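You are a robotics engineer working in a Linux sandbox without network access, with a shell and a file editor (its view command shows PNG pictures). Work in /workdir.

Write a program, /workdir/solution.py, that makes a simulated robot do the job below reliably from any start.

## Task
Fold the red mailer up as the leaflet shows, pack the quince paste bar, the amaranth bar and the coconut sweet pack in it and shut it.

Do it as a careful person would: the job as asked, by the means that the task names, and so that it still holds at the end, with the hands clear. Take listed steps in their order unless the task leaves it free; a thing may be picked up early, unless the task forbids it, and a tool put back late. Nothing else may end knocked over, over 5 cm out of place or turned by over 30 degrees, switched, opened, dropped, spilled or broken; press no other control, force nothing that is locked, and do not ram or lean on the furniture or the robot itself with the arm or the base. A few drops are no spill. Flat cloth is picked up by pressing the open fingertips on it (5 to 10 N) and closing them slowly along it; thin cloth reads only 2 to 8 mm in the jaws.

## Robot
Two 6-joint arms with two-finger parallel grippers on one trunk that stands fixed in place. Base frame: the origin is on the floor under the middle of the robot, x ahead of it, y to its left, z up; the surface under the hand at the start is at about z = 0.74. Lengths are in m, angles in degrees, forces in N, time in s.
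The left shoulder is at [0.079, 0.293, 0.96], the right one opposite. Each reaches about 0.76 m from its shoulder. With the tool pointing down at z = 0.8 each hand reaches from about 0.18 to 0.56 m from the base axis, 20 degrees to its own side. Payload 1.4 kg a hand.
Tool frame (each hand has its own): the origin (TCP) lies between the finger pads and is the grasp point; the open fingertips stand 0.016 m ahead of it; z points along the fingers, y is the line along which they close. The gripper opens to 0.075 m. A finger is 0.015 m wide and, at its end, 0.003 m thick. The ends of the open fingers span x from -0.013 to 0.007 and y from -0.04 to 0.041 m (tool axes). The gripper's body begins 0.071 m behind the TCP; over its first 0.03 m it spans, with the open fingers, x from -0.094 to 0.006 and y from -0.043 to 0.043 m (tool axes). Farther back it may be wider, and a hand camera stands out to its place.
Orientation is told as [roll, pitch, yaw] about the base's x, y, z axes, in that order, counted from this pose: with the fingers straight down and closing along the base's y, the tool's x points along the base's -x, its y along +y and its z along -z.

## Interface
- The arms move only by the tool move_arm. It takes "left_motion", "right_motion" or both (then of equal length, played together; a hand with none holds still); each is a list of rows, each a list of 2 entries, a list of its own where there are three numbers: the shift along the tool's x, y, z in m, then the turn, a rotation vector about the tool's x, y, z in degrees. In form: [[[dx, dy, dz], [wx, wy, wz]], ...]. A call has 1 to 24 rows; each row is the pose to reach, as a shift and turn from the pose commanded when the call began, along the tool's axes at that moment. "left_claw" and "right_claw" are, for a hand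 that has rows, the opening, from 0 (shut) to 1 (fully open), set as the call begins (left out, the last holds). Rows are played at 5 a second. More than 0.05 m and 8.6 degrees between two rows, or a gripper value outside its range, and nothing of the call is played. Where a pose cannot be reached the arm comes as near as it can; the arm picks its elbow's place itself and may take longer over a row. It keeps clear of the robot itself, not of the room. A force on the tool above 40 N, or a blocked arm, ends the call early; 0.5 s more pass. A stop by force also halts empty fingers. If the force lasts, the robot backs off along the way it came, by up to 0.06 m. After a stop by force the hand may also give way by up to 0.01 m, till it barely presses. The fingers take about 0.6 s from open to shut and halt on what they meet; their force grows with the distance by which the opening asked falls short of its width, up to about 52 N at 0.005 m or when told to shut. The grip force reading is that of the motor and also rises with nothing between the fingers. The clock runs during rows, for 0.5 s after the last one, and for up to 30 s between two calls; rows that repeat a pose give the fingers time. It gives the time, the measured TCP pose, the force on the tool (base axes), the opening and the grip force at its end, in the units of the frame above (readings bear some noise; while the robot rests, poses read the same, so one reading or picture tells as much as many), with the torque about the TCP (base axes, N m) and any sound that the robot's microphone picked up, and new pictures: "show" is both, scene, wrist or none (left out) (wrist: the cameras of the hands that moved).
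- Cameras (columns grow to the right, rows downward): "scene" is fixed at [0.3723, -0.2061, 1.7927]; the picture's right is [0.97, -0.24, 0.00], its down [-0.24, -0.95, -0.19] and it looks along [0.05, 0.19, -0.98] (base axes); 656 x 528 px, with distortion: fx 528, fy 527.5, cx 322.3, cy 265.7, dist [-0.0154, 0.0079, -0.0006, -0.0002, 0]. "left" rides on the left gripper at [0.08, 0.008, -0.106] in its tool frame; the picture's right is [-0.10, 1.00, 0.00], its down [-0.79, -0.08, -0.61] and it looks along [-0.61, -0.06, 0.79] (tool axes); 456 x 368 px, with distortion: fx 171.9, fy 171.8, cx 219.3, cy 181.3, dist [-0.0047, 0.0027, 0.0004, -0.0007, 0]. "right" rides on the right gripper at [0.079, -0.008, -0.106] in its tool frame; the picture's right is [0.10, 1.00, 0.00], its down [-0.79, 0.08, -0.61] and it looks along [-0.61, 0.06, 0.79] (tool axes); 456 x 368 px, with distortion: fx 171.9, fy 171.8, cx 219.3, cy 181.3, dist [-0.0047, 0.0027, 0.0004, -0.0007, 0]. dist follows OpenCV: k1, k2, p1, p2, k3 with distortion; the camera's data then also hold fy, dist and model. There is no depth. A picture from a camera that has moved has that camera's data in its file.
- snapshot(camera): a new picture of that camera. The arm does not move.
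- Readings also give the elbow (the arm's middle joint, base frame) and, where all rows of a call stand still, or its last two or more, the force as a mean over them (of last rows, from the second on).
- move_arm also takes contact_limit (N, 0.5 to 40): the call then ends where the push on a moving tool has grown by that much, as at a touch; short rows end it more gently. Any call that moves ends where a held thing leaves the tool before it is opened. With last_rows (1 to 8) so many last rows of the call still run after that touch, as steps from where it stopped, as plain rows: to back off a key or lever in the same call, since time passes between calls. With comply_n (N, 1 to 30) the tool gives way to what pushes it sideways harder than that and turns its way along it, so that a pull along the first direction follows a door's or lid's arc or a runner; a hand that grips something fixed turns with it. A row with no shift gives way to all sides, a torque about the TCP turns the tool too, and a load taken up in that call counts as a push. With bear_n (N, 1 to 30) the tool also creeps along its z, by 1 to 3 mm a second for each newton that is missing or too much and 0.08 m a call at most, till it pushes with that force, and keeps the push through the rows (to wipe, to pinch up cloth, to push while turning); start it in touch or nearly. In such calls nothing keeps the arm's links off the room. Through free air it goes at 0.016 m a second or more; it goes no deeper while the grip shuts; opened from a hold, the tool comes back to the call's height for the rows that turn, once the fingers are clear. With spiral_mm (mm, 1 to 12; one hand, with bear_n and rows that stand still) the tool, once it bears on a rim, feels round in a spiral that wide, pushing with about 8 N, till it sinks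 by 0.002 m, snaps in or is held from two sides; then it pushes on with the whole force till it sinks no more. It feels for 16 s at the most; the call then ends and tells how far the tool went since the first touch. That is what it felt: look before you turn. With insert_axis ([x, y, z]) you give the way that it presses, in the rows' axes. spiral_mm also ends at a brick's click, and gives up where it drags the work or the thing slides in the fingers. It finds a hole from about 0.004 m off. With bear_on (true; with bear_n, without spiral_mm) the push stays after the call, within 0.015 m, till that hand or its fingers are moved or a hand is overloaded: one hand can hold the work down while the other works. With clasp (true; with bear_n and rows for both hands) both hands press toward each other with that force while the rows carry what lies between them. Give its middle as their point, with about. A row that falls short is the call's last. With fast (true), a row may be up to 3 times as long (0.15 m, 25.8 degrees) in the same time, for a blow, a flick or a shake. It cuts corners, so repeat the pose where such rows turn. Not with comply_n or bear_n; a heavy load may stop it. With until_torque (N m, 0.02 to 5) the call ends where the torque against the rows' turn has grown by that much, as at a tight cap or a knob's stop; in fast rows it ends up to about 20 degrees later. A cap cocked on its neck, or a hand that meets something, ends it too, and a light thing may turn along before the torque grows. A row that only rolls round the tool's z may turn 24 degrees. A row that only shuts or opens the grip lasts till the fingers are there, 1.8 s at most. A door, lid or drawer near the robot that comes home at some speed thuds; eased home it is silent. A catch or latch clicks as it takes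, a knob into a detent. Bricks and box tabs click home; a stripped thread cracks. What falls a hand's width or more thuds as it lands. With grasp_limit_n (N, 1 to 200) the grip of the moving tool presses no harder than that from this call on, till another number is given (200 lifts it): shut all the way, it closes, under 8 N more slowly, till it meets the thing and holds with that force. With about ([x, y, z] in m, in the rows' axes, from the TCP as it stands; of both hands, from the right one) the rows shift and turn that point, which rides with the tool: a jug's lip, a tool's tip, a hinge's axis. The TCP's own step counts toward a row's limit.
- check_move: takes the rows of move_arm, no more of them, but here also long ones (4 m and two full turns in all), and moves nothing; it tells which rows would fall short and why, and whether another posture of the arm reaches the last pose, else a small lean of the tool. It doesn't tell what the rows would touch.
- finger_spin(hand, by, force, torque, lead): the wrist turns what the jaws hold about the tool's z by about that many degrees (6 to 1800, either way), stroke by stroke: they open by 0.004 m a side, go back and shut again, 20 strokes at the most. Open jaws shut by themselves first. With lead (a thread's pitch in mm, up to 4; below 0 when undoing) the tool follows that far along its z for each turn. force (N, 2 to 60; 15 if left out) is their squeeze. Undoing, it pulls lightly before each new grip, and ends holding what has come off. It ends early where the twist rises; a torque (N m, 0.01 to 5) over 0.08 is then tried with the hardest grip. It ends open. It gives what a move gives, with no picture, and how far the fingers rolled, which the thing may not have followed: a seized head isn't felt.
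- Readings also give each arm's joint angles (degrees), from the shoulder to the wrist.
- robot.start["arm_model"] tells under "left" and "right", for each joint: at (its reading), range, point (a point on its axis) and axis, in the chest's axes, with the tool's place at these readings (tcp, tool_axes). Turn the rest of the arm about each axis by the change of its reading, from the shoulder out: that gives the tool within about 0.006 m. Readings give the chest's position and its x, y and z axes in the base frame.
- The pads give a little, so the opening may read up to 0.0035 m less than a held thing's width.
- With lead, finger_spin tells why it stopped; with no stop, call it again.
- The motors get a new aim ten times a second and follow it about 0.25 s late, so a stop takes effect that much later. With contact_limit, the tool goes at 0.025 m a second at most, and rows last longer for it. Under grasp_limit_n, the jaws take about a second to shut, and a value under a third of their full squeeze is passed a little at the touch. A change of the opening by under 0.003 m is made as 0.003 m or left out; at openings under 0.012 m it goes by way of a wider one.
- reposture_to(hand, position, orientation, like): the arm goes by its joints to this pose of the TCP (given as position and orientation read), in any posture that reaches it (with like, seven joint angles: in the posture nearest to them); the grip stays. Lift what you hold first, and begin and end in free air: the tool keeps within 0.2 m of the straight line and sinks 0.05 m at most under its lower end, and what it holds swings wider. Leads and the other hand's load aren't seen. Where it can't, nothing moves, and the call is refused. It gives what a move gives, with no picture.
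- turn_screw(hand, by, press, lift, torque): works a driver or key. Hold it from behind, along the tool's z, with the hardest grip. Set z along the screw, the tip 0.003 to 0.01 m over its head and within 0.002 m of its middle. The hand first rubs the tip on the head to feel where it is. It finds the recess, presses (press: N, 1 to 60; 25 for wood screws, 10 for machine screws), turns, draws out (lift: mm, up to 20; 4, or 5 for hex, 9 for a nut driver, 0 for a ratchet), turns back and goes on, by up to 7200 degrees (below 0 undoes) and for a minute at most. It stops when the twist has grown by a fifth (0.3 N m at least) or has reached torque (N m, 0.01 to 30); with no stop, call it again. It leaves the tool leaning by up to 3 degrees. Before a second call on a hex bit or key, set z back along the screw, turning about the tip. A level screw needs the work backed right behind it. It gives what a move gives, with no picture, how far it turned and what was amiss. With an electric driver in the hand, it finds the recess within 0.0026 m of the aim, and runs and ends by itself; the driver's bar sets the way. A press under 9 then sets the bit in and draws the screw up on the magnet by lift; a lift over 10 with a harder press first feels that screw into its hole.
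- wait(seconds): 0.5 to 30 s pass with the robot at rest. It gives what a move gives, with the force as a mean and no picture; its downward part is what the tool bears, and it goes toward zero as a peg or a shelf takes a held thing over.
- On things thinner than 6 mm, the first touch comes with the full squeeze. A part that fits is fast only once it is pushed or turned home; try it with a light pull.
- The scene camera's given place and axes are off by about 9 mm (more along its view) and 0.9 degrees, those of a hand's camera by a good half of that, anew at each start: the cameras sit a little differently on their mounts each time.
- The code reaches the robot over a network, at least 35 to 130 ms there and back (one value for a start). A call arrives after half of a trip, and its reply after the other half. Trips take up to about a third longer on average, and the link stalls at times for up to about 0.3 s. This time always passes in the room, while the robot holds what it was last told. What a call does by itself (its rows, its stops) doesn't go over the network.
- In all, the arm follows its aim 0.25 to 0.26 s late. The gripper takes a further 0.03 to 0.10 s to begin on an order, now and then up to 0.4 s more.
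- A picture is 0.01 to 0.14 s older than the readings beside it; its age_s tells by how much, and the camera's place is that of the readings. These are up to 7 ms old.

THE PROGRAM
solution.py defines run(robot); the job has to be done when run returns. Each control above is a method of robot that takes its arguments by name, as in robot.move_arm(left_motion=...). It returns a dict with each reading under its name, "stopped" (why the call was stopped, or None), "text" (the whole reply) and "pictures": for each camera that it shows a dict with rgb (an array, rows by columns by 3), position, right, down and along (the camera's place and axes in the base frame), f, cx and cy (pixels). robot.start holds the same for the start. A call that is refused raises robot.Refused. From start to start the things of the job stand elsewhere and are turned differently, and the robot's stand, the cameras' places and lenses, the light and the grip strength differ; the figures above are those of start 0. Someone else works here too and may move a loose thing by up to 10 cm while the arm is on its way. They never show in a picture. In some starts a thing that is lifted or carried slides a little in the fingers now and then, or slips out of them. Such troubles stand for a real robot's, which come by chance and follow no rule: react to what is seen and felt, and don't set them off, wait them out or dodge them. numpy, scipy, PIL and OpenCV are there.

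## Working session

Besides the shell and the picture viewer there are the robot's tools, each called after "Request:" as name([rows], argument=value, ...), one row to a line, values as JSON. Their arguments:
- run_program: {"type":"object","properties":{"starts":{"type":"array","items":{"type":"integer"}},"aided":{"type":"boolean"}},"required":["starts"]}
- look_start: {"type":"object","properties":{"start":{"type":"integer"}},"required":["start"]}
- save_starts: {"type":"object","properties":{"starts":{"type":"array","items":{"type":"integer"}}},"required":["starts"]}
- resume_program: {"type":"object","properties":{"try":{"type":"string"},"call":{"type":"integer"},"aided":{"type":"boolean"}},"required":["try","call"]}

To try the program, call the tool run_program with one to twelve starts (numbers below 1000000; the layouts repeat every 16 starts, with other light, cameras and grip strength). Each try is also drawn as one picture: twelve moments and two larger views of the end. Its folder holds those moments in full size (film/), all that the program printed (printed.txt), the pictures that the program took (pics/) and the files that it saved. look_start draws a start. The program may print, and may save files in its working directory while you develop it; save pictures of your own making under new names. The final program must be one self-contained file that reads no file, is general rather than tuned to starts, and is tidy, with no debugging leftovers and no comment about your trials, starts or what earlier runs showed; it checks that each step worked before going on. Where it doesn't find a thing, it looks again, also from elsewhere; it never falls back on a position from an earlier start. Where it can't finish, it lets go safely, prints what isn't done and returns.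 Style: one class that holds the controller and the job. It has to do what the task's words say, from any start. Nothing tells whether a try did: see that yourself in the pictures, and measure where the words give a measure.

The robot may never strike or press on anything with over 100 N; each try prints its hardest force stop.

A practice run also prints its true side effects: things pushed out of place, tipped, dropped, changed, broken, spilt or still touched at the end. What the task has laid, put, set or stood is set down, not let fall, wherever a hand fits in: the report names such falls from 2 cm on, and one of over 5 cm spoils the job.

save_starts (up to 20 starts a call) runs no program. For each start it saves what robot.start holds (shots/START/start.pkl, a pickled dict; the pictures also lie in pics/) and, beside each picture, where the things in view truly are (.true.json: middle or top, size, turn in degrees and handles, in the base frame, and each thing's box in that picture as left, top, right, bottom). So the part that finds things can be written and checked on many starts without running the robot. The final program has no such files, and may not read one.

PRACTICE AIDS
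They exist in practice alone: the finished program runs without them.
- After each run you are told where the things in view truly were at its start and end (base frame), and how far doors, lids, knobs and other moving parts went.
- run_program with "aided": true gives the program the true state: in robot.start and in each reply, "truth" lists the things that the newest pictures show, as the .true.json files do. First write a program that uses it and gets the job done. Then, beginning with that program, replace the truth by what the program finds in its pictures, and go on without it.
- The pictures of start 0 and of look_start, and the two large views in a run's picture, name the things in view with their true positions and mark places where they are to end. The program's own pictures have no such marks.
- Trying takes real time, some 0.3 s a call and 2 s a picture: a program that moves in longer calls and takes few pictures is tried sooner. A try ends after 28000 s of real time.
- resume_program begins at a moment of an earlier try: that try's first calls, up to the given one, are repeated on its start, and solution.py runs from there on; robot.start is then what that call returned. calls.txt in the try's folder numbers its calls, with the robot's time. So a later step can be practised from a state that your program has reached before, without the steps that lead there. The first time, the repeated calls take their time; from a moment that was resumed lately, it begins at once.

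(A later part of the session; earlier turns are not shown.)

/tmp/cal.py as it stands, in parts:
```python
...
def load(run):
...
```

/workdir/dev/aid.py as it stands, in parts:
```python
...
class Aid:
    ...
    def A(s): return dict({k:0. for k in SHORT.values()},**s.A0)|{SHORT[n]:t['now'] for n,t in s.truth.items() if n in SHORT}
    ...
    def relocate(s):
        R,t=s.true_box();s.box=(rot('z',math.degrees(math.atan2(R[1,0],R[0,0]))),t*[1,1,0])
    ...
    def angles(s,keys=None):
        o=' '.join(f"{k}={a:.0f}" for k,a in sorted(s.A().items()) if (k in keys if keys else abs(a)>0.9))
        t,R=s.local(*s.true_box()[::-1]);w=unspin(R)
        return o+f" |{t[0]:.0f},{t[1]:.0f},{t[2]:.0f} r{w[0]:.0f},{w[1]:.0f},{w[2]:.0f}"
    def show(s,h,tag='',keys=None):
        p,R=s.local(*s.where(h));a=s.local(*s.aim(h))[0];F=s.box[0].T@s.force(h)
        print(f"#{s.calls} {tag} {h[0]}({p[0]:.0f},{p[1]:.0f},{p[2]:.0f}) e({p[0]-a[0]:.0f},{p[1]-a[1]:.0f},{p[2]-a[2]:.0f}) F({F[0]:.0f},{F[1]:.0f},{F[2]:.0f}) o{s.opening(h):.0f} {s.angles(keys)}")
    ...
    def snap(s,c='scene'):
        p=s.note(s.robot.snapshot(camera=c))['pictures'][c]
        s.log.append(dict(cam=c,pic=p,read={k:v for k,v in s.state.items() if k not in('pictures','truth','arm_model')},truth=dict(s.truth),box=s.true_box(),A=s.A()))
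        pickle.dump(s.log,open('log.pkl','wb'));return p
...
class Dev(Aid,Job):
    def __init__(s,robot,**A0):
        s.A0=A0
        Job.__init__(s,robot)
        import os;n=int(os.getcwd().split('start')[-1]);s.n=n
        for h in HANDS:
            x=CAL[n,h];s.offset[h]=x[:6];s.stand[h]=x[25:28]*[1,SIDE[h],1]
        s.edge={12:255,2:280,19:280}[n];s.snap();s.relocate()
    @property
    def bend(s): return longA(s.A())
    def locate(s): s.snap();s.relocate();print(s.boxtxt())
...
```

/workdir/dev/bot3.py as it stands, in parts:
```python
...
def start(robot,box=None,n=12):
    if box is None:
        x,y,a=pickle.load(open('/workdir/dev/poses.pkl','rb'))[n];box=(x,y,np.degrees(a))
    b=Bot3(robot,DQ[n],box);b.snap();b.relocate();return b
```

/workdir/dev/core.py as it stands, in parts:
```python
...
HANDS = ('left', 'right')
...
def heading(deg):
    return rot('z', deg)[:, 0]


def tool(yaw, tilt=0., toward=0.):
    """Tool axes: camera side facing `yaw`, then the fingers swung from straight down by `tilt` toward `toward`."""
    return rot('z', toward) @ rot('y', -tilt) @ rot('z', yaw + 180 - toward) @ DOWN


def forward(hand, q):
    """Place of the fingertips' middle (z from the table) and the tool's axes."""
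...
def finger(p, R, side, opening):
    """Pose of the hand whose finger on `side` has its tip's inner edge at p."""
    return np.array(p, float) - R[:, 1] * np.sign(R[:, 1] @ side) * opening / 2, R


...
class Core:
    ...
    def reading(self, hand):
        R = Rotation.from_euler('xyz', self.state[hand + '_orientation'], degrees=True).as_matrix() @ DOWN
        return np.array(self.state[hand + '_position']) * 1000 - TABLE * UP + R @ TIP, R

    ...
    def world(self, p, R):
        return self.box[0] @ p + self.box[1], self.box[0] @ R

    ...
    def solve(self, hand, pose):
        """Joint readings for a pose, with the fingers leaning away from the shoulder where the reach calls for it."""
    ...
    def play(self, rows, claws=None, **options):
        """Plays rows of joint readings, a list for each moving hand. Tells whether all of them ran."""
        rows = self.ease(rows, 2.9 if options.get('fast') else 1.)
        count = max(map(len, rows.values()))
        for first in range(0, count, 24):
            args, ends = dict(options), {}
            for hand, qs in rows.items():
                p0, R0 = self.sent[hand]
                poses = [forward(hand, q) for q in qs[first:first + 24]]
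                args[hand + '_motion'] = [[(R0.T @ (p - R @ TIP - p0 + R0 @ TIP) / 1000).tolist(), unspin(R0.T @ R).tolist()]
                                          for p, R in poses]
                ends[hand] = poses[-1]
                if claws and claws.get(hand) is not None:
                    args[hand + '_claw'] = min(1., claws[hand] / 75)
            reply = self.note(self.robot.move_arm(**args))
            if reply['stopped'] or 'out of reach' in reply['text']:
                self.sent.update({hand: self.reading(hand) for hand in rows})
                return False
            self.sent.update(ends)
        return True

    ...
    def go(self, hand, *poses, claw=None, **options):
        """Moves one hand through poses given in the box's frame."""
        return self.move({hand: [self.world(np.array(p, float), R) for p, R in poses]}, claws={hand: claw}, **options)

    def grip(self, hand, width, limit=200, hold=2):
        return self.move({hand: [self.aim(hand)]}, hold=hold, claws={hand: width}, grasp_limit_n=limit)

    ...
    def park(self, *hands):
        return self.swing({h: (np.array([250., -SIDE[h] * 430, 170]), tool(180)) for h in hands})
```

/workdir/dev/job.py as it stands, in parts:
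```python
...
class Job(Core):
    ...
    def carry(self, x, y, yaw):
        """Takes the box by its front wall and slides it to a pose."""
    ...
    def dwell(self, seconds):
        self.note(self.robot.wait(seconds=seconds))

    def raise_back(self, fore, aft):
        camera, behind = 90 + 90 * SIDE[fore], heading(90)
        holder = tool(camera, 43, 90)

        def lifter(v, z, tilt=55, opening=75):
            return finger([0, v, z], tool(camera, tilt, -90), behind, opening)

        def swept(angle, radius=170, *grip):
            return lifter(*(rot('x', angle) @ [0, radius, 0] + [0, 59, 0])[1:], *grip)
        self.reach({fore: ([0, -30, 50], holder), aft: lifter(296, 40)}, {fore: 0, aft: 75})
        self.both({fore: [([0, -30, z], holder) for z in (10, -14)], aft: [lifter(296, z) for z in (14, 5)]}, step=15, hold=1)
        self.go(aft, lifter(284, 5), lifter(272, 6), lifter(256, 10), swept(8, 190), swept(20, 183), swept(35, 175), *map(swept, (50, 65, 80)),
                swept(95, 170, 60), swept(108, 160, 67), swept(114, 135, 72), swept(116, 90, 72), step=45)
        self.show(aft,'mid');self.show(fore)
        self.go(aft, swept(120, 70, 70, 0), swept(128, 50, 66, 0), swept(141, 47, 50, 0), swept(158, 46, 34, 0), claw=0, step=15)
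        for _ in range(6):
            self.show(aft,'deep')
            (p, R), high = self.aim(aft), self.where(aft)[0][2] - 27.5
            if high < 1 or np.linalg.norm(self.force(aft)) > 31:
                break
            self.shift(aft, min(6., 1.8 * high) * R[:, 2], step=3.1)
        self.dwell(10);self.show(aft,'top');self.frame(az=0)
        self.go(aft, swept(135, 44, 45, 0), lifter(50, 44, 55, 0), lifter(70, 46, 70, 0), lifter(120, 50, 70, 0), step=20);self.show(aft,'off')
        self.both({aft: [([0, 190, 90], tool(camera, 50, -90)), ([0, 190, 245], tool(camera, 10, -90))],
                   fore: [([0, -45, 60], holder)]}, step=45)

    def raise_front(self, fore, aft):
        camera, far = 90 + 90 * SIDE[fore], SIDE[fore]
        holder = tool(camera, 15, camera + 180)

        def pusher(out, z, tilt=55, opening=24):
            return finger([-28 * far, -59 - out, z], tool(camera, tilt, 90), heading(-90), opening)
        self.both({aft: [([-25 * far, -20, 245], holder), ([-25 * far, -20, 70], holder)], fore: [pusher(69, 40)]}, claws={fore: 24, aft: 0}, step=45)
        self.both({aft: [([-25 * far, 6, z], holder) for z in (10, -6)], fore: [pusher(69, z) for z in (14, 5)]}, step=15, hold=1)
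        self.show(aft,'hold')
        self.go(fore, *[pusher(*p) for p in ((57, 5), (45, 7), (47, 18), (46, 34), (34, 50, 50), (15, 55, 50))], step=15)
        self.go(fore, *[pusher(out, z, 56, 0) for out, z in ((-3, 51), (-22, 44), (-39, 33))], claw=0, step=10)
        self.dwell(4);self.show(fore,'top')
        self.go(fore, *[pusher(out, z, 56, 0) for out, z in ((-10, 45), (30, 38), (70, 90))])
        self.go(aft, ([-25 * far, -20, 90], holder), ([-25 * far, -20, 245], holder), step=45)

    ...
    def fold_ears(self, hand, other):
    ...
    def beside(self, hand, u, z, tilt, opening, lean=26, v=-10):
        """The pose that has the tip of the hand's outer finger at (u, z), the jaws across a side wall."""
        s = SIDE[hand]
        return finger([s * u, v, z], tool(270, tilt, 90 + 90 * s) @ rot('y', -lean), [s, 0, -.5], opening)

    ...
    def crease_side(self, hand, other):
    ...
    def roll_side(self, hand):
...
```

Request:
resume_program(try="028_start12", call=71, aided=true)

```text
start 12: the program ran to its end; ended at 137 s after 19 calls; force stops 0; side effects: none; picture: runs/044_start12/film.png
truly, at the start (base frame, m): red mailer middle [0.386, 0.015, 0.741], turned -84.0 degrees; quince paste bar middle [0.333, 0.281, 0.75], turned -149.0 degrees; red mailer inside top [0.39, 0.016, 0.743], turned -84.0 degrees; amaranth bar middle [0.581, 0.278, 0.749], turned 22.0 degrees; coconut sweet pack middle [0.531, -0.208, 0.749], turned -17.0 degrees; red mailer right front ear middle [0.314, -0.115, 0.741], turned to -0.0 degrees (shut 90.0, open 0.0); red mailer right outer wall middle [0.401, -0.112, 0.741], turned to -0.0 degrees (shut 90.0, open 0.0); red mailer right wall top middle [0.404, -0.144, 0.741], turned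 to 0.0 degrees (shut 90.0, open 0.0); red mailer right inner wall middle [0.408, -0.175, 0.741], turned to 0.0 degrees (shut 90.0, open 0.0); red mailer front wall middle [0.299, 0.005, 0.741], turned to 0.0 degrees (shut 90.0, open 0.0); red mailer right back ear middle [0.486, -0.096, 0.741], turned to 0.0 degrees (shut 90.0, open 0.0); red mailer left front ear middle [0.287, 0.126, 0.741], turned to -0.0 degrees (shut 90.0, open 0.0); red mailer left inner wall middle [0.365, 0.206, 0.741], turned to 0.0 degrees (shut 90.0, open 0.0); red mailer left wall top middle [0.369, 0.174, 0.741], turned to 0.0 degrees (shut 90.0, open 0.0); red mailer left outer wall middle [0.372, 0.142, 0.741], turned to -0.0 degrees (shut 90.0, open 0.0); red mailer back wall middle [0.474, 0.025, 0.741], turned to -0.0 degrees (shut 90.0, open 0.0)
truly, at the end (base frame, m): red mailer middle [0.385, -0.055, 0.741], turned -8.0 degrees; quince paste bar middle [0.333, 0.281, 0.75], turned -149.0 degrees; red mailer inside top [0.386, -0.051, 0.743], turned -8.0 degrees; amaranth bar middle [0.581, 0.278, 0.749], turned 22.0 degrees; coconut sweet pack middle [0.558, -0.218, 0.749], turned -44.0 degrees; red mailer tuck flap middle [0.395, 0.01, 0.939], turned to 11.0 degrees (shut 90.0, open 0.0); red mailer front wall middle [0.373, -0.142, 0.747], turned to 10.7 degrees (shut 90.0, open 0.0); red mailer left front ear middle [0.253, -0.123, 0.747], turned to 0.2 degrees (shut 90.0, open 0.0); red mailer lid middle [0.394, 0.005, 0.856], turned to -10.6 degrees (shut 90.0, open 0.0); red mailer left lid wing middle [0.287, 0.021, 0.858], turned to 0.1 degrees (shut 90.0, open 0.0); red mailer right front ear middle [0.493, -0.158, 0.747], turned to 0.2 degrees (shut 90.0, open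 0.0); red mailer left outer wall middle [0.259, -0.037, 0.742], turned to 0.0 degrees (shut 90.0, open 0.0); red mailer right lid wing middle [0.501, -0.01, 0.858], turned to 0.5 degrees (shut 90.0, open 0.0); red mailer back wall middle [0.393, 0.001, 0.771], turned to 94.1 degrees (shut 90.0, open 0.0); red mailer left wall top middle [0.227, -0.033, 0.742], turned to -0.0 degrees (shut 90.0, open 0.0); red mailer right outer wall middle [0.512, -0.073, 0.742], turned to 0.0 degrees (shut 90.0, open 0.0)
truly, parts that move: red mailer right front ear turns from 90 (shut) to 0 (open) degrees: -0 at the start, -0 to 0.2 on the way, 0.2 at the end; red mailer right outer wall turns from 90 (shut) to 0 (open) degrees: -0 at the start, -0 to 0.1 on the way, 0 at the end; red mailer right wall top turns from 90 (shut) to 0 (open) degrees: 0 at the start, 0 to 0 on the way, 0 at the end; red mailer right inner wall turns from 90 (shut) to 0 (open) degrees: 0 at the start, 0 to 0 on the way, 0 at the end; red mailer front wall turns from 90 (shut) to 0 (open) degrees: 0 at the start, 0 to 10.7 on the way, 10.7 at the end; red mailer right back ear turns from 90 (shut) to 0 (open) degrees: 0 at the start, -70.5 to 0 on the way, -39.5 at the end; red mailer left front ear turns from 90 (shut) to 0 (open) degrees: -0 at the start, -0 to 0.3 on the way, 0.2 at the end; red mailer left inner wall turns from 90 (shut) to 0 (open) degrees: 0 at the start, 0 to 0 on the way, -0 at the end
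#4 mid l(-1,7,121) e(-1,-1,4) F(-2,1,4) o75 B=117 F=10 L=7 T=11 |0,4,0 r-0,0,0
#4  r(-2,-23,1) e(-2,7,15) F(0,-3,11) o0 B=117 F=10 L=7 T=11 |0,4,0 r-0,0,0
#5 deep l(-2,12,34) e(-2,-4,17) F(3,8,14) o0 B=146 F=10 L=-7 T=11 lbe=-25 rbe=-25 |0,4,0 r-0,-0,0
#6 deep l(-3,10,30) e(-3,-3,17) F(-0,11,17) o0 B=150 F=10 L=-14 T=11 lbe=-41 rbe=-41 |1,3,0 r-0,-0,-0
#7 deep l(-3,8,24) e(-3,-3,15) F(-2,7,14) o0 B=157 F=10 L=-23 T=11 lbe=-63 rbe=-63 |1,4,0 r-0,-0,-0
#8 top l(-3,7,23) e(-3,-4,14) F(-0,8,13) o0 B=158 F=10 L=-26 T=11 lbe=-70 rbe=-70 |1,3,0 r-0,-0,-0
#9 off l(-2,120,49) e(-2,-0,-1) F(3,0,-2) o0 B=94 F=10 L=-11 T=11 lbe=-40 rbe=-40 |0,4,0 r-0,-0,0
box 385,-55 yaw -8.2
B=94 F=10 L=-11 T=11 lbe=-40 rbe=-40 |0,0,0 r-0,0,0
#13 hold l(-27,6,3) e(-2,-0,9) F(-4,3,15) o0 B=94 F=10 L=-11 T=11 lbe=-40 rbe=-40 |0,0,0 r-0,0,0
#16 top r(-30,-21,34) e(-2,-1,1) F(0,-0,1) o0 B=94 F=11 L=-11 T=11 lbe=-40 rbe=-40 |-0,0,0 r0,0,0
box 385,-55 yaw -8.2
B=94 F=11 L=-11 T=11 lbe=-40 rbe=-40 |0,0,0 r-0,0,0
```

```bash
cd /workdir; sed -n 78,92p runs/044_start12/calls.txt | tr '\n' ';'; python3 - <<'E'
s=open('dev/job.py').read()
s=s.replace('''        self.show(aft,'hold')
        self.go(fore, *[pusher(*p) for p in ((57, 5), (45, 7), (47, 18), (46, 34), (34, 50, 50), (15, 55, 50))], step=15)
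''','''        self.show(aft,'hold');self.show(fore,'pusher');self.snap(fore)
        self.go(fore, *[pusher(*p) for p in ((57, 5), (45, 7))], step=15);self.show(fore,'in');self.snap(fore)
        self.go(fore, *[pusher(*p) for p in ((47, 18), (46, 34))], step=15);self.show(fore,'up');self.snap(fore)
        self.go(fore, *[pusher(*p) for p in ((34, 50, 50), (15, 55, 50))], step=15);self.show(fore,'up');self.snap(fore)
''')
open('dev/job.py','w').write(s)
E
cat > solution.py <<'E'
import sys,time
sys.path.insert(0,'/workdir/dev')
from aid import *
def run(robot):
    b=Dev(robot,F=10,T=9)
    b.raise_front('right','left');b.locate();print(b.angles())
E
```

```text
78 103.0 s move_arm;79 113.6 s wait;80 116.2 s move_arm;81 118.7 s move_arm;82 118.8 s snapshot;83 121.3 s move_arm;84 123.5 s move_arm;85 125.9 s move_arm;86 128.1 s move_arm;87 132.7 s wait;88 134.7 s move_arm;89 136.7 s move_arm;90 136.8 s snapshot;
```

Request:
resume_program(try="044_start12", call=82, aided=true)

```text
start 12: the program ran to its end; ended at 138 s after 15 calls; force stops 0; side effects: none; picture: runs/045_start12/film.png
truly, at the start (base frame, m): red mailer middle [0.386, 0.015, 0.741], turned -84.0 degrees; quince paste bar middle [0.333, 0.281, 0.75], turned -149.0 degrees; red mailer inside top [0.39, 0.016, 0.743], turned -84.0 degrees; amaranth bar middle [0.581, 0.278, 0.749], turned 22.0 degrees; coconut sweet pack middle [0.531, -0.208, 0.749], turned -17.0 degrees; red mailer right front ear middle [0.314, -0.115, 0.741], turned to -0.0 degrees (shut 90.0, open 0.0); red mailer right outer wall middle [0.401, -0.112, 0.741], turned to -0.0 degrees (shut 90.0, open 0.0); red mailer right wall top middle [0.404, -0.144, 0.741], turned to 0.0 degrees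 (shut 90.0, open 0.0); red mailer right inner wall middle [0.408, -0.175, 0.741], turned to 0.0 degrees (shut 90.0, open 0.0); red mailer front wall middle [0.299, 0.005, 0.741], turned to 0.0 degrees (shut 90.0, open 0.0); red mailer right back ear middle [0.486, -0.096, 0.741], turned to 0.0 degrees (shut 90.0, open 0.0); red mailer left front ear middle [0.287, 0.126, 0.741], turned to -0.0 degrees (shut 90.0, open 0.0); red mailer left inner wall middle [0.365, 0.206, 0.741], turned to 0.0 degrees (shut 90.0, open 0.0); red mailer left wall top middle [0.369, 0.174, 0.741], turned to 0.0 degrees (shut 90.0, open 0.0); red mailer left outer wall middle [0.372, 0.142, 0.741], turned to -0.0 degrees (shut 90.0, open 0.0); red mailer back wall middle [0.474, 0.025, 0.741], turned to -0.0 degrees (shut 90.0, open 0.0)
truly, at the end (base frame, m): red mailer middle [0.385, -0.055, 0.741], turned -8.0 degrees; quince paste bar middle [0.333, 0.281, 0.75], turned -149.0 degrees; red mailer inside top [0.386, -0.051, 0.743], turned -8.0 degrees; amaranth bar middle [0.581, 0.278, 0.749], turned 22.0 degrees; coconut sweet pack middle [0.558, -0.218, 0.749], turned -44.0 degrees; red mailer front wall middle [0.374, -0.133, 0.762], turned to 45.5 degrees (shut 90.0, open 0.0); red mailer tuck flap middle [0.395, 0.01, 0.939], turned to 11.0 degrees (shut 90.0, open 0.0); red mailer left front ear middle [0.254, -0.115, 0.761], turned to 0.2 degrees (shut 90.0, open 0.0); red mailer lid middle [0.394, 0.006, 0.856], turned to -10.6 degrees (shut 90.0, open 0.0); red mailer right front ear middle [0.494, -0.15, 0.761], turned to 0.2 degrees (shut 90.0, open 0.0); red mailer left lid wing middle [0.287, 0.021, 0.858], turned to 0.1 degrees (shut 90.0, open 0.0); red mailer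 left outer wall middle [0.259, -0.037, 0.742], turned to 0.0 degrees (shut 90.0, open 0.0); red mailer back wall middle [0.393, 0.001, 0.771], turned to 94.1 degrees (shut 90.0, open 0.0); red mailer left wall top middle [0.227, -0.032, 0.742], turned to -0.0 degrees (shut 90.0, open 0.0); red mailer right lid wing middle [0.501, -0.01, 0.858], turned to 0.5 degrees (shut 90.0, open 0.0); red mailer right outer wall middle [0.512, -0.073, 0.742], turned to 0.0 degrees (shut 90.0, open 0.0)
truly, parts that move: red mailer right front ear turns from 90 (shut) to 0 (open) degrees: -0 at the start, -0 to 0.2 on the way, 0.2 at the end; red mailer right outer wall turns from 90 (shut) to 0 (open) degrees: -0 at the start, -0 to 0.1 on the way, 0 at the end; red mailer right wall top turns from 90 (shut) to 0 (open) degrees: 0 at the start, 0 to 0 on the way, 0 at the end; red mailer right inner wall turns from 90 (shut) to 0 (open) degrees: 0 at the start, 0 to 0 on the way, 0 at the end; red mailer front wall turns from 90 (shut) to 0 (open) degrees: 0 at the start, 0 to 62 on the way, 45.5 at the end; red mailer right back ear turns from 90 (shut) to 0 (open) degrees: 0 at the start, -70.5 to 0 on the way, -39.5 at the end; red mailer left front ear turns from 90 (shut) to 0 (open) degrees: -0 at the start, -0 to 0.3 on the way, 0.2 at the end; red mailer left inner wall turns from 90 (shut) to 0 (open) degrees: 0 at the start, 0 to 0 on the way, -0 at the end
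#3 hold l(-27,8,4) e(-2,2,10) F(-3,2,15) o0 B=94 F=10 L=-11 T=11 lbe=-40 rbe=-40 |0,0,0 r-0,0,0
#3 pusher r(-26,-123,14) e(2,-2,-1) F(-1,1,1) o24 B=94 F=10 L=-11 T=11 lbe=-40 rbe=-40 |0,0,0 r-0,0,0
#5 in r(-26,-100,15) e(2,-3,-2) F(1,-1,-2) o24 B=94 F=12 L=-11 T=11 lbe=-40 rbe=-40 |0,0,0 r-0,0,0
#7 up r(-26,-102,37) e(2,-4,-7) F(2,-1,-5) o24 B=94 F=29 L=-11 T=11 lbe=-40 rbe=-40 |-0,0,0 r-0,0,-0
#9 up r(-25,-75,55) e(3,-9,-9) F(3,-5,-2) o24 B=94 F=62 L=-11 T=11 lbe=-40 rbe=-40 |-0,0,0 r-0,0,0
    > stopped in row 6 (right hand): the held thing left the tool; the commanded pose is now the measured one
#12 top r(-26,-38,44) e(0,0,-0) F(-0,-0,0) o0 B=94 F=49 L=-11 T=11 lbe=-40 rbe=-40 |-0,0,0 r-0,0,-0
box 385,-55 yaw -8.1
B=94 F=46 L=-11 T=11 lbe=-40 rbe=-40 |0,0,0 r-0,0,0
```

```bash
cd /workdir; python3 - <<'E'
s=open('dev/aid.py').read()
s=s.replace('''    A0={}
''','''    A0={}
    def play(s,*a,**k):
        ok=super().play(*a,**k)
        with open('sent.pkl','ab') as f: pickle.dump((s.state['t'],np.r_[s.state['left_position'],s.state['right_position']],dict(s.sent),s.A(),s.box),f)
        return ok
    def recall(s):
        import glob
        now=np.r_[s.state['left_position'],s.state['right_position']];best=(9e9,)
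        for fn in glob.glob(f'/workdir/runs/*start{s.n}/sent.pkl'):
            with open(fn,'rb') as f:
                while f.peek(1):
                    t,x,*r=pickle.load(f)
                    d=np.abs(x-now).max()*1000+(s.state['t']-t)*.05
                    if t<=s.state['t']+.2 and d<best[0]: best=(d,*r)
        if best[0]<2.5: s.sent=dict(best[1]);s.A0=best[2];s.box=best[3];return True
        print('sent not recalled')
''')
s=s.replace("s.snap();s.relocate()\n    @property","s.snap()\n        if not (robot.start['t']>0 and s.recall()): s.relocate()\n    @property")
open('dev/aid.py','w').write(s)
E
cat > solution.py <<'E'
import sys,time
sys.path.insert(0,'/workdir/dev')
from aid import *
def run(robot):
    b=Dev(robot,F=10,T=9);K=['F']
    def pusher(out, z, tilt=55, opening=24):
        return finger([-28, -59 - out, z], tool(180, tilt, 90), heading(-90), opening)
    b.sent['right']=forward('right',b.solve('right',b.world(*pusher(69,5))))
    b.show('right','start',K);b.snap('right')
    for p in ((57, 5), (45, 7), (47, 18), (46, 34)):
        b.go('right',pusher(*p),step=15);b.show('right',str(p),K);b.snap('right')
E
```

```text
(no output)
```

Request:
resume_program(try="044_start12", call=84, aided=true)

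```text
start 12: the program ran to its end; ended at 128 s after 10 calls; force stops 0; side effects: sweets box is still touched; picture: runs/046_start12/film.png
truly, at the start (base frame, m): red mailer middle [0.386, 0.015, 0.741], turned -84.0 degrees; quince paste bar middle [0.333, 0.281, 0.75], turned -149.0 degrees; red mailer inside top [0.39, 0.016, 0.743], turned -84.0 degrees; amaranth bar middle [0.581, 0.278, 0.749], turned 22.0 degrees; coconut sweet pack middle [0.531, -0.208, 0.749], turned -17.0 degrees; red mailer right front ear middle [0.314, -0.115, 0.741], turned to -0.0 degrees (shut 90.0, open 0.0); red mailer right outer wall middle [0.401, -0.112, 0.741], turned to -0.0 degrees (shut 90.0, open 0.0); red mailer right wall top middle [0.404, -0.144, 0.741], turned to 0.0 degrees (shut 90.0, open 0.0); red mailer right inner wall middle [0.408, -0.175, 0.741], turned to 0.0 degrees (shut 90.0, open 0.0); red mailer front wall middle [0.299, 0.005, 0.741], turned to 0.0 degrees (shut 90.0, open 0.0); red mailer right back ear middle [0.486, -0.096, 0.741], turned to 0.0 degrees (shut 90.0, open 0.0); red mailer left front ear middle [0.287, 0.126, 0.741], turned to -0.0 degrees (shut 90.0, open 0.0); red mailer left inner wall middle [0.365, 0.206, 0.741], turned to 0.0 degrees (shut 90.0, open 0.0); red mailer left wall top middle [0.369, 0.174, 0.741], turned to 0.0 degrees (shut 90.0, open 0.0); red mailer left outer wall middle [0.372, 0.142, 0.741], turned to -0.0 degrees (shut 90.0, open 0.0); red mailer back wall middle [0.474, 0.025, 0.741], turned to -0.0 degrees (shut 90.0, open 0.0)
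truly, at the end (base frame, m): red mailer middle [0.385, -0.055, 0.741], turned -8.0 degrees; quince paste bar middle [0.333, 0.281, 0.75], turned -149.0 degrees; red mailer inside top [0.386, -0.051, 0.743], turned -8.0 degrees; amaranth bar middle [0.581, 0.278, 0.749], turned 22.0 degrees; coconut sweet pack middle [0.558, -0.218, 0.749], turned -44.0 degrees; red mailer front wall middle [0.373, -0.142, 0.747], turned to 10.5 degrees (shut 90.0, open 0.0); red mailer back wall middle [0.393, 0.001, 0.771], turned to 94.1 degrees (shut 90.0, open 0.0); red mailer left outer wall middle [0.259, -0.037, 0.741], turned to 0.0 degrees (shut 90.0, open 0.0); red mailer left front ear middle [0.253, -0.123, 0.747], turned to 0.3 degrees (shut 90.0, open 0.0); red mailer left back ear middle [0.282, 0.034, 0.77], turned to -39.5 degrees (shut 90.0, open 0.0); red mailer lid middle [0.394, 0.005, 0.856], turned to -10.6 degrees (shut 90.0, open 0.0); red mailer left wall top middle [0.227, -0.032, 0.742], turned to -0.0 degrees (shut 90.0, open 0.0); red mailer left lid wing middle [0.287, 0.021, 0.858], turned to 0.1 degrees (shut 90.0, open 0.0); red mailer right front ear middle [0.493, -0.158, 0.747], turned to 0.2 degrees (shut 90.0, open 0.0); red mailer right outer wall middle [0.512, -0.073, 0.741], turned to 0.0 degrees (shut 90.0, open 0.0); red mailer right back ear middle [0.51, 0.001, 0.77], turned to -39.5 degrees (shut 90.0, open 0.0)
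truly, parts that move: red mailer right front ear turns from 90 (shut) to 0 (open) degrees: -0 at the start, -0 to 0.2 on the way, 0.2 at the end; red mailer right outer wall turns from 90 (shut) to 0 (open) degrees: -0 at the start, -0 to -0 on the way, 0 at the end; red mailer right wall top turns from 90 (shut) to 0 (open) degrees: 0 at the start, 0 to 0 on the way, 0 at the end; red mailer right inner wall turns from 90 (shut) to 0 (open) degrees: 0 at the start, 0 to 0 on the way, 0 at the end; red mailer front wall turns from 90 (shut) to 0 (open) degrees: 0 at the start, 0 to 20.6 on the way, 10.5 at the end; red mailer right back ear turns from 90 (shut) to 0 (open) degrees: 0 at the start, -39.5 to 0 on the way, -39.5 at the end; red mailer left front ear turns from 90 (shut) to 0 (open) degrees: -0 at the start, -0 to 0.3 on the way, 0.3 at the end; red mailer left inner wall turns from 90 (shut) to 0 (open) degrees: 0 at the start, 0 to 0 on the way, 0 at the end
sent not recalled
#1 start r(-30,-124,16) e(-2,-3,1) F(-1,-0,1) o24 F=10 |0,0,0 r-0,0,0
#3 (57, 5) r(-29,-111,16) e(-1,-2,2) F(0,-0,-1) o24 F=10 |0,0,0 r-0,0,0
#5 (45, 7) r(-30,-100,16) e(-2,-3,-1) F(2,-2,-2) o24 F=13 |-0,-0,0 r0,0,-0
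#7 (47, 18) r(-29,-102,26) e(-1,-3,-2) F(2,-1,-4) o24 F=21 |-0,-0,0 r-0,0,-0
#9 (46, 34) r(-29,-103,41) e(-1,-5,-3) F(1,-0,-3) o24 F=10 |-0,-0,0 r0,0,-0
```

```bash
cd /workdir; python3 - <<'E'
s=open('dev/job.py').read()
a=s.index("        self.show(aft,'hold');self.show(fore,'pusher')");b=s.index("        self.go(aft, ([-25 * far, -20, 90], holder)")
s=s[:a]+'''        self.go(fore, *[pusher(*p) for p in ((57, 5), (38, 7), (36, 18), (33, 30), (24, 42), (10, 50), (-12, 49))], step=15);self.show(fore,'up')
        self.go(fore, *[pusher(*p) for p in ((10, 48), (34, 34), (62, 44))])
        self.go(fore, pusher(55, 36, 56, 0), claw=0)
        self.go(fore, *[pusher(out, z, 56, 0) for out, z in ((36, 33), (24, 43), (10, 50), (-6, 50), (-22, 43), (-39, 31))], step=15)
        self.dwell(4);self.show(fore,'top')
        self.go(fore, *[pusher(out, z, 56, 0) for out, z in ((-10, 45), (30, 38), (70, 90))])
'''+s[b:]
open('dev/job.py','w').write(s)
E
cat > solution.py <<'E'
import sys,time
sys.path.insert(0,'/workdir/dev')
from aid import *
def run(robot):
    b=Dev(robot,F=10,T=9)
    b.raise_front('right','left');b.locate();print(b.angles())
    if b.A()['F']<50: return
    b.carry(380,0,-90);print(b.angles())
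    b.park('left','right');b.locate()
    b.fold_ears('right','left');b.locate()
    b.fold_ears('left','right')
    b.park('left','right');b.locate();print(b.angles())
E
```

```text
(no output)
```

Request:
resume_program(try="044_start12", call=82, aided=true)

```text
start 12: the program ran to its end; ended at 203 s after 43 calls; force stops 1, the hardest at 40 N; side effects: none; picture: runs/047_start12/film.png
truly, at the start (base frame, m): red mailer middle [0.386, 0.015, 0.741], turned -84.0 degrees; quince paste bar middle [0.333, 0.281, 0.75], turned -149.0 degrees; red mailer inside top [0.39, 0.016, 0.743], turned -84.0 degrees; amaranth bar middle [0.581, 0.278, 0.749], turned 22.0 degrees; coconut sweet pack middle [0.531, -0.208, 0.749], turned -17.0 degrees; red mailer right front ear middle [0.314, -0.115, 0.741], turned to -0.0 degrees (shut 90.0, open 0.0); red mailer right outer wall middle [0.401, -0.112, 0.741], turned to -0.0 degrees (shut 90.0, open 0.0); red mailer right wall top middle [0.404, -0.144, 0.741], turned to 0.0 degrees (shut 90.0, open 0.0); red mailer right inner wall middle [0.408, -0.175, 0.741], turned to 0.0 degrees (shut 90.0, open 0.0); red mailer front wall middle [0.299, 0.005, 0.741], turned to 0.0 degrees (shut 90.0, open 0.0); red mailer right back ear middle [0.486, -0.096, 0.741], turned to 0.0 degrees (shut 90.0, open 0.0); red mailer left front ear middle [0.287, 0.126, 0.741], turned to -0.0 degrees (shut 90.0, open 0.0); red mailer left inner wall middle [0.365, 0.206, 0.741], turned to 0.0 degrees (shut 90.0, open 0.0); red mailer left wall top middle [0.369, 0.174, 0.741], turned to 0.0 degrees (shut 90.0, open 0.0); red mailer left outer wall middle [0.372, 0.142, 0.741], turned to -0.0 degrees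 (shut 90.0, open 0.0); red mailer back wall middle [0.474, 0.025, 0.741], turned to -0.0 degrees (shut 90.0, open 0.0)
truly, at the end (base frame, m): red mailer middle [0.415, 0.023, 0.741], turned -78.0 degrees; quince paste bar middle [0.333, 0.282, 0.75], turned -149.0 degrees; red mailer inside top [0.419, 0.024, 0.743], turned -78.0 degrees; amaranth bar middle [0.581, 0.278, 0.749], turned 22.0 degrees; coconut sweet pack middle [0.558, -0.218, 0.749], turned -44.0 degrees; red mailer left inner wall middle [0.376, 0.211, 0.742], turned to -0.0 degrees (shut 90.0, open 0.0); red mailer left wall top middle [0.383, 0.18, 0.742], turned to -0.0 degrees (shut 90.0, open 0.0); red mailer left front ear middle [0.35, 0.115, 0.776], turned to 72.5 degrees (shut 90.0, open 0.0); red mailer left outer wall middle [0.389, 0.148, 0.742], turned to 0.0 degrees (shut 90.0, open 0.0); red mailer left lid wing middle [0.474, 0.146, 0.855], turned to 0.1 degrees (shut 90.0, open 0.0); red mailer right front ear middle [0.371, -0.109, 0.767], turned to -1.5 degrees (shut 90.0, open 0.0); red mailer right inner wall middle [0.453, -0.165, 0.742], turned to 0.2 degrees (shut 90.0, open 0.0); red mailer left back ear middle [0.431, 0.131, 0.772], turned to 73.3 degrees (shut 90.0, open 0.0); red mailer right wall top middle [0.447, -0.133, 0.742], turned to 0.2 degrees (shut 90.0, open 0.0); red mailer right outer wall middle [0.441, -0.102, 0.742], turned to 0.0 degrees (shut 90.0, open 0.0)
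truly, parts that move: red mailer right front ear turns from 90 (shut) to 0 (open) degrees: -0 at the start, -3.7 to 1.4 on the way, -1.5 at the end; red mailer right outer wall turns from 90 (shut) to 0 (open) degrees: -0 at the start, -0 to 0.1 on the way, 0 at the end; red mailer right wall top turns from 90 (shut) to 0 (open) degrees: 0 at the start, 0 to 0.2 on the way, 0.2 at the end; red mailer right inner wall turns from 90 (shut) to 0 (open) degrees: 0 at the start, 0 to 0.2 on the way, 0.2 at the end; red mailer front wall turns from 90 (shut) to 0 (open) degrees: 0 at the start, 0 to 135.6 on the way, 69.7 at the end; red mailer right back ear turns from 90 (shut) to 0 (open) degrees: 0 at the start, -39.5 to 0 on the way, -39.4 at the end; red mailer left front ear turns from 90 (shut) to 0 (open) degrees: -0 at the start, -3.7 to 128.5 on the way, 72.5 at the end; red mailer left inner wall turns from 90 (shut) to 0 (open) degrees: 0 at the start, 0 to 0 on the way, -0 at the end
sent not recalled
#4 up r(-26,-46,52) e(2,-6,-7) F(-3,-5,2) o24 B=94 F=99 L=-11 T=11 lbe=-40 rbe=-40 |0,1,0 r-0,0,0
    > stopped in row 12 (left hand): the force on the tool passed its limit at 40 N (the readings are from after the stop); the commanded pose is now the measured one
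#8 top r(-27,-25,33) e(0,-0,0) F(2,-2,3) o0 B=93 F=135 L=-11 T=11 lbe=-40 lfe=-3 rbe=-40 rfe=-3 |0,5,0 r0,0,0
box 386,-51 yaw -8.0
B=93 F=77 L=-11 T=11 lbe=-40 lfe=-1 rbe=-40 rfe=-1 |0,0,0 r-0,0,0
left [-40.  -51.5  38. ] 11 (11, np.float64(22.428872013082085))
#15 pinched l(-41,-50,47) e(-1,1,9) F(3,-2,-1) o9 B=90 F=81 L=-11 T=11 lbe=-40 lfe=-1 rbe=-40 rfe=-1 |1,18,1 r-1,0,-2
#16 turned l(-39,-51,48) e(1,0,10) F(2,2,-1) o3 B=88 F=100 L=-11 T=11 lbe=-39 lfe=-1 rbe=-40 rfe=-1 |0,1,1 r-1,0,0
box 382,-0 yaw -90.1
B=87 F=77 L=-11 T=11 lbe=-39 lfe=-1 rbe=-40 rfe=-1 |0,0,0 r-0,-0,-0
box 381,-0 yaw -90.2
#22 hold l(-57,-2,7) e(-2,-2,11) F(-2,-3,2) o0 B=87 F=77 L=-11 T=11 lbe=-39 lfe=-1 rbe=-39 rfe=-1 |-0,0,0 r0,-0,-0
#24 front r(69,-31,30) e(2,-1,-2) F(-0,0,-0) o0 B=85 F=77 L=-11 T=11 lbe=-39 lfe=-1 rbe=-39 rfe=1 |-23,33,0 r0,0,12
#28 back r(68,27,26) e(0,0,-1) F(0,-1,1) o0 B=85 F=76 L=-11 T=11 lbe=-39 lfe=-1 rbe=-39 rfe=-2 |-23,33,0 r0,-0,12
box 415,23 yaw -78.5
#33 hold r(54,-2,4) e(-1,-2,8) F(4,-5,18) o0 B=85 F=74 L=-11 T=11 lbe=-39 lfe=-1 rbe=-39 rfe=-2 |-0,-0,0 r-0,0,0
#35 front l(-70,-32,44) e(-3,-0,10) F(-1,-0,1) o0 B=85 F=70 L=-11 T=11 lbe=-39 lfe=128 rbe=-39 rfe=-2 |-0,0,0 r0,0,0
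#39 back l(-70,25,38) e(-2,-2,10) F(-1,-1,1) o0 B=84 F=70 L=-11 T=11 lbe=130 lfe=72 rbe=-39 rfe=-2 |-0,0,0 r0,-0,0
box 415,23 yaw -78.4
B=84 F=70 L=-12 T=11 lbe=73 lfe=72 rbe=-39 rfe=-2 |0,0,0 r0,0,-0
```

```bash
cd /workdir; sed -n 83,92p runs/047_start12/calls.txt | tr '\n' ';'; python3 - <<'E'
s=open('dev/core.py').read()
s=s.replace("self.sent.update({hand: self.reading(hand) for hand in rows})","self.sent.update({hand: self.reading(hand) for hand in (HANDS if reply['stopped'] else rows)})")
open('dev/core.py','w').write(s)
E
cat > solution.py <<'E'
import sys,time
sys.path.insert(0,'/workdir/dev')
from aid import *
def run(robot):
    b=Dev(robot,F=10,T=9);K=['F']
    def pusher(out, z, tilt=55, opening=24):
        return finger([-28, -59 - out, z], tool(180, tilt, 90), heading(-90), opening)
    b.show('left','start',K)
    for p in ((36, 33), (24, 43), (10, 50), (-6, 50), (-22, 43), (-30,37),(-39, 31)):
        b.go('right',pusher(*p,56,0),step=15);b.show('right',str(p),K);b.show('left','',K)
    b.snap('left');b.snap('right')
E
```

```text
83 119.0 s snapshot;84 121.4 s move_arm;85 123.6 s move_arm;86 126.3 s move_arm;87 127.5 s move_arm;88 128.8 s move_arm;89 132.2 s move_arm;90 136.8 s wait;91 138.6 s move_arm;92 140.6 s move_arm;
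```

Request:
resume_program(try="047_start12", call=88, aided=true)

```text
start 12: the program ran to its end; ended at 136 s after 10 calls; force stops 0; side effects: sweets box is still touched; sweets box front is still touched; picture: runs/048_start12/film.png
truly, at the start (base frame, m): red mailer middle [0.386, 0.015, 0.741], turned -84.0 degrees; quince paste bar middle [0.333, 0.281, 0.75], turned -149.0 degrees; red mailer inside top [0.39, 0.016, 0.743], turned -84.0 degrees; amaranth bar middle [0.581, 0.278, 0.749], turned 22.0 degrees; coconut sweet pack middle [0.531, -0.208, 0.749], turned -17.0 degrees; red mailer right front ear middle [0.314, -0.115, 0.741], turned to -0.0 degrees (shut 90.0, open 0.0); red mailer right outer wall middle [0.401, -0.112, 0.741], turned to -0.0 degrees (shut 90.0, open 0.0); red mailer right wall top middle [0.404, -0.144, 0.741], turned to 0.0 degrees (shut 90.0, open 0.0); red mailer right inner wall middle [0.408, -0.175, 0.741], turned to 0.0 degrees (shut 90.0, open 0.0); red mailer front wall middle [0.299, 0.005, 0.741], turned to 0.0 degrees (shut 90.0, open 0.0); red mailer right back ear middle [0.486, -0.096, 0.741], turned to 0.0 degrees (shut 90.0, open 0.0); red mailer left front ear middle [0.287, 0.126, 0.741], turned to -0.0 degrees (shut 90.0, open 0.0); red mailer left inner wall middle [0.365, 0.206, 0.741], turned to 0.0 degrees (shut 90.0, open 0.0); red mailer left wall top middle [0.369, 0.174, 0.741], turned to 0.0 degrees (shut 90.0, open 0.0); red mailer left outer wall middle [0.372, 0.142, 0.741], turned to -0.0 degrees (shut 90.0, open 0.0); red mailer back wall middle [0.474, 0.025, 0.741], turned to -0.0 degrees (shut 90.0, open 0.0)
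truly, at the end (base frame, m): red mailer middle [0.386, -0.053, 0.741], turned -8.0 degrees; quince paste bar middle [0.333, 0.281, 0.75], turned -149.0 degrees; red mailer inside top [0.386, -0.049, 0.743], turned -8.0 degrees; amaranth bar middle [0.581, 0.278, 0.749], turned 22.0 degrees; coconut sweet pack middle [0.558, -0.218, 0.749], turned -44.0 degrees; red mailer front wall middle [0.381, -0.09, 0.76], turned to 139.6 degrees (shut 90.0, open 0.0); red mailer back wall middle [0.394, 0.004, 0.771], turned to 92.8 degrees (shut 90.0, open 0.0); red mailer left front ear middle [0.261, -0.077, 0.763], turned to -9.5 degrees (shut 90.0, open 0.0); red mailer left outer wall middle [0.26, -0.035, 0.742], turned to 0.9 degrees (shut 90.0, open 0.0); red mailer left back ear middle [0.282, 0.036, 0.77], turned to -39.5 degrees (shut 90.0, open 0.0); red mailer lid middle [0.395, 0.01, 0.856], turned to -10.6 degrees (shut 90.0, open 0.0); red mailer left wall top middle [0.228, -0.031, 0.742], turned to -0.1 degrees (shut 90.0, open 0.0); red mailer left lid wing middle [0.288, 0.025, 0.858], turned to 0.1 degrees (shut 90.0, open 0.0); red mailer right front ear middle [0.5, -0.111, 0.763], turned to -9.5 degrees (shut 90.0, open 0.0); red mailer right outer wall middle [0.512, -0.071, 0.742], turned to 0.2 degrees (shut 90.0, open 0.0); red mailer left inner wall middle [0.196, -0.026, 0.743], turned to -0.0 degrees (shut 90.0, open 0.0)
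truly, parts that move: red mailer right front ear turns from 90 (shut) to 0 (open) degrees: -0 at the start, -9.5 to 0.2 on the way, -9.5 at the end; red mailer right outer wall turns from 90 (shut) to 0 (open) degrees: -0 at the start, -0 to 0.2 on the way, 0.2 at the end; red mailer right wall top turns from 90 (shut) to 0 (open) degrees: 0 at the start, 0 to 0 on the way, 0 at the end; red mailer right inner wall turns from 90 (shut) to 0 (open) degrees: 0 at the start, 0 to 0 on the way, 0 at the end; red mailer front wall turns from 90 (shut) to 0 (open) degrees: 0 at the start, 0 to 139.6 on the way, 139.6 at the end; red mailer right back ear turns from 90 (shut) to 0 (open) degrees: 0 at the start, -39.5 to 0 on the way, -39.5 at the end; red mailer left front ear turns from 90 (shut) to 0 (open) degrees: -0 at the start, -9.5 to 0.3 on the way, -9.5 at the end; red mailer left inner wall turns from 90 (shut) to 0 (open) degrees: 0 at the start, 0 to 0 on the way, -0 at the end
#1 start l(-26,8,3) e(-1,2,9) F(-1,1,16) o0 F=48 |-0,0,0 r0,0,0
#2 (36, 33) r(-26,-96,33) e(2,-1,0) F(2,-1,0) o0 F=48 |-0,0,0 r0,0,0
#2  l(-26,8,3) e(-1,2,9) F(-1,-0,15) o0 F=48 |-0,0,0 r0,0,0
#3 (24, 43) r(-26,-85,39) e(2,-2,-4) F(2,-1,-2) o0 F=59 |-0,0,0 r-0,0,0
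#3  l(-26,8,3) e(-1,2,9) F(-1,1,16) o0 F=59 |-0,0,0 r-0,0,0
#4 (10, 50) r(-26,-73,45) e(2,-4,-5) F(-4,-1,1) o0 F=76 |-0,0,0 r-0,0,0
#4  l(-26,8,3) e(-1,2,9) F(-0,0,16) o0 F=76 |-0,0,0 r-0,0,0
#5 (-6, 50) r(-25,-57,46) e(3,-4,-4) F(0,-4,2) o0 F=96 |0,1,0 r-0,0,0
#5  l(-26,8,3) e(-1,2,9) F(-1,0,16) o0 F=96 |0,1,0 r-0,0,0
#6 (-22, 43) r(-27,-40,42) e(1,-3,-1) F(-1,-5,2) o0 F=117 |0,1,0 r-0,0,0
#6  l(-26,8,3) e(-1,2,9) F(-1,1,16) o0 F=117 |0,1,0 r-0,0,0
#7 (-30, 37) r(-27,-31,36) e(1,-2,-1) F(-1,-6,3) o0 F=131 |0,1,0 r-0,0,0
#7  l(-26,8,3) e(-1,2,9) F(-2,1,16) o0 F=131 |0,1,0 r-0,0,0
#8 (-39, 31) r(-28,-24,31) e(0,-4,-0) F(-0,-9,8) o0 F=139 |0,2,0 r0,-0,0
#8  l(-26,8,4) e(-1,2,10) F(-1,1,13) o0 F=139 |0,2,0 r0,-0,0
```

```bash
cd /workdir; sed -i 's/self.where(aft)\[0\]\[2\] - 27.5/self.where(aft)[0][2] - 21/' dev/job.py
cat > solution.py <<'E'
import sys,time
sys.path.insert(0,'/workdir/dev')
from aid import *
def run(robot):
    b=Dev(robot,F=10,T=9)
    sh=b.show;b.show=lambda h,t='':sh(h,t,['F','B','L']) if t in('top','off') else 0
    b.raise_back('right','left');b.locate();print(b.angles())
    b.raise_front('right','left');b.locate();print(b.angles())
    if b.A()['F']<50: return
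    b.carry(380,0,-90);print(b.angles())
    b.park('left','right');b.locate()
    b.fold_ears('right','left');b.locate()
    b.fold_ears('left','right')
    b.park('left','right');b.locate();print(b.calls,b.angles())
    if min(b.A()[k] for k in('lfe','rfe','lbe','rbe'))<55: return
    K=['F','B','ro','rt','ri','rfe','rbe'];b.show=lambda h,t='':sh(h,t,K)
    b.crease_side('right','left')
    b.roll_side('right');b.snap('right');b.snap('left')
    b.go('right',b.beside('right',99,18,0,10),claw=0,grasp_limit_n=15,hold=5);b.show('right','15N');b.snap('left')
    b.grip('right',0,200,4);b.show('right','52N');b.snap('left');b.snap()
    b.grip('right',50,200,4);b.show('right','open');b.snap('left');b.snap()
E
```

```text
(no output)
```

Request:
resume_program(try="028_start12", call=71, aided=true)

```text
start 12: the program ran to its end; ended at 202 s after 54 calls; force stops 0; side effects: none; picture: runs/049_start12/film.png
truly, at the start (base frame, m): red mailer middle [0.386, 0.015, 0.741], turned -84.0 degrees; quince paste bar middle [0.333, 0.281, 0.75], turned -149.0 degrees; red mailer inside top [0.39, 0.016, 0.743], turned -84.0 degrees; amaranth bar middle [0.581, 0.278, 0.749], turned 22.0 degrees; coconut sweet pack middle [0.531, -0.208, 0.749], turned -17.0 degrees; red mailer right front ear middle [0.314, -0.115, 0.741], turned to -0.0 degrees (shut 90.0, open 0.0); red mailer right outer wall middle [0.401, -0.112, 0.741], turned to -0.0 degrees (shut 90.0, open 0.0); red mailer right wall top middle [0.404, -0.144, 0.741], turned to 0.0 degrees (shut 90.0, open 0.0); red mailer right inner wall middle [0.408, -0.175, 0.741], turned to 0.0 degrees (shut 90.0, open 0.0); red mailer front wall middle [0.299, 0.005, 0.741], turned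 to 0.0 degrees (shut 90.0, open 0.0); red mailer right back ear middle [0.486, -0.096, 0.741], turned to 0.0 degrees (shut 90.0, open 0.0); red mailer left front ear middle [0.287, 0.126, 0.741], turned to -0.0 degrees (shut 90.0, open 0.0); red mailer left inner wall middle [0.365, 0.206, 0.741], turned to 0.0 degrees (shut 90.0, open 0.0); red mailer left wall top middle [0.369, 0.174, 0.741], turned to 0.0 degrees (shut 90.0, open 0.0); red mailer left outer wall middle [0.372, 0.142, 0.741], turned to -0.0 degrees (shut 90.0, open 0.0); red mailer back wall middle [0.474, 0.025, 0.741], turned to -0.0 degrees (shut 90.0, open 0.0)
truly, at the end (base frame, m): red mailer middle [0.381, -0.004, 0.741], turned -90.0 degrees; quince paste bar middle [0.333, 0.281, 0.75], turned -149.0 degrees; red mailer inside top [0.385, -0.004, 0.743], turned -90.0 degrees; amaranth bar middle [0.581, 0.278, 0.749], turned 22.0 degrees; coconut sweet pack middle [0.558, -0.218, 0.749], turned -44.0 degrees; red mailer right inner wall middle [0.38, -0.196, 0.742], turned to 0.2 degrees (shut 90.0, open 0.0); red mailer left inner wall middle [0.383, 0.188, 0.742], turned to -0.0 degrees (shut 90.0, open 0.0); red mailer right wall top middle [0.381, -0.164, 0.742], turned to 0.2 degrees (shut 90.0, open 0.0); red mailer left wall top middle [0.382, 0.156, 0.742], turned to -0.0 degrees (shut 90.0, open 0.0); red mailer right front ear middle [0.339, -0.105, 0.775], turned to 75.3 degrees (shut 90.0, open 0.0); red mailer left front ear middle [0.34, 0.097, 0.775], turned to 76.8 degrees (shut 90.0, open 0.0); red mailer right outer wall middle [0.381, -0.132, 0.742], turned to 0.1 degrees (shut 90.0, open 0.0); red mailer left outer wall middle [0.382, 0.123, 0.742], turned to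 0.2 degrees (shut 90.0, open 0.0); red mailer right lid wing middle [0.459, -0.113, 0.856], turned to 0.5 degrees (shut 90.0, open 0.0); red mailer left lid wing middle [0.46, 0.104, 0.856], turned to 0.1 degrees (shut 90.0, open 0.0); red mailer right back ear middle [0.459, -0.118, 0.768], turned to -44.9 degrees (shut 90.0, open 0.0)
truly, parts that move: red mailer right front ear turns from 90 (shut) to 0 (open) degrees: -0 at the start, -10.5 to 133.1 on the way, 75.3 at the end; red mailer right outer wall turns from 90 (shut) to 0 (open) degrees: -0 at the start, -0 to 0.1 on the way, 0.1 at the end; red mailer right wall top turns from 90 (shut) to 0 (open) degrees: 0 at the start, 0 to 0.2 on the way, 0.2 at the end; red mailer right inner wall turns from 90 (shut) to 0 (open) degrees: 0 at the start, 0 to 0.2 on the way, 0.2 at the end; red mailer front wall turns from 90 (shut) to 0 (open) degrees: 0 at the start, 0 to 139.8 on the way, 73.9 at the end; red mailer right back ear turns from 90 (shut) to 0 (open) degrees: 0 at the start, -82.4 to 0 on the way, -44.9 at the end; red mailer left front ear turns from 90 (shut) to 0 (open) degrees: -0 at the start, -10.5 to 135.6 on the way, 76.8 at the end; red mailer left inner wall turns from 90 (shut) to 0 (open) degrees: 0 at the start, 0 to 0 on the way, -0 at the end
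sent not recalled
#9 top l(-3,6,20) e(-3,-3,15) F(-1,11,17) o0 B=161 F=10 L=-29 |0,3,0 r-0,-0,0
#10 off l(-2,119,50) e(-2,-1,-0) F(-4,-1,2) o0 B=96 F=10 L=-12 |0,4,0 r-0,0,0
box 385,-55 yaw -8.1
B=96 F=10 L=-12 T=11 lbe=-44 rbe=-44 |0,0,0 r-0,0,0
#19 top r(-31,-25,32) e(-3,-5,1) F(1,-8,4) o0 B=96 F=140 L=-12 |0,0,0 r-0,0,-0
box 385,-55 yaw -8.2
B=96 F=80 L=-12 T=11 lbe=-44 rbe=-44 |0,0,0 r-0,0,0
left [-40.  -51.5  38. ] 11 (11, np.float64(22.428872013082085))
box 381,-4 yaw -90.2
B=90 F=80 L=-12 T=11 lbe=-44 rbe=-44 |0,0,0 r-0,-0,-0
box 381,-4 yaw -90.3
    > the left forearm leant on something, up to 8 N
box 381,-5 yaw -90.4
box 381,-4 yaw -90.2
54 B=88 F=74 L=-14 T=11 lbe=-45 lfe=77 rbe=-45 rfe=75 |0,0,0 r-0,-0,-0
```

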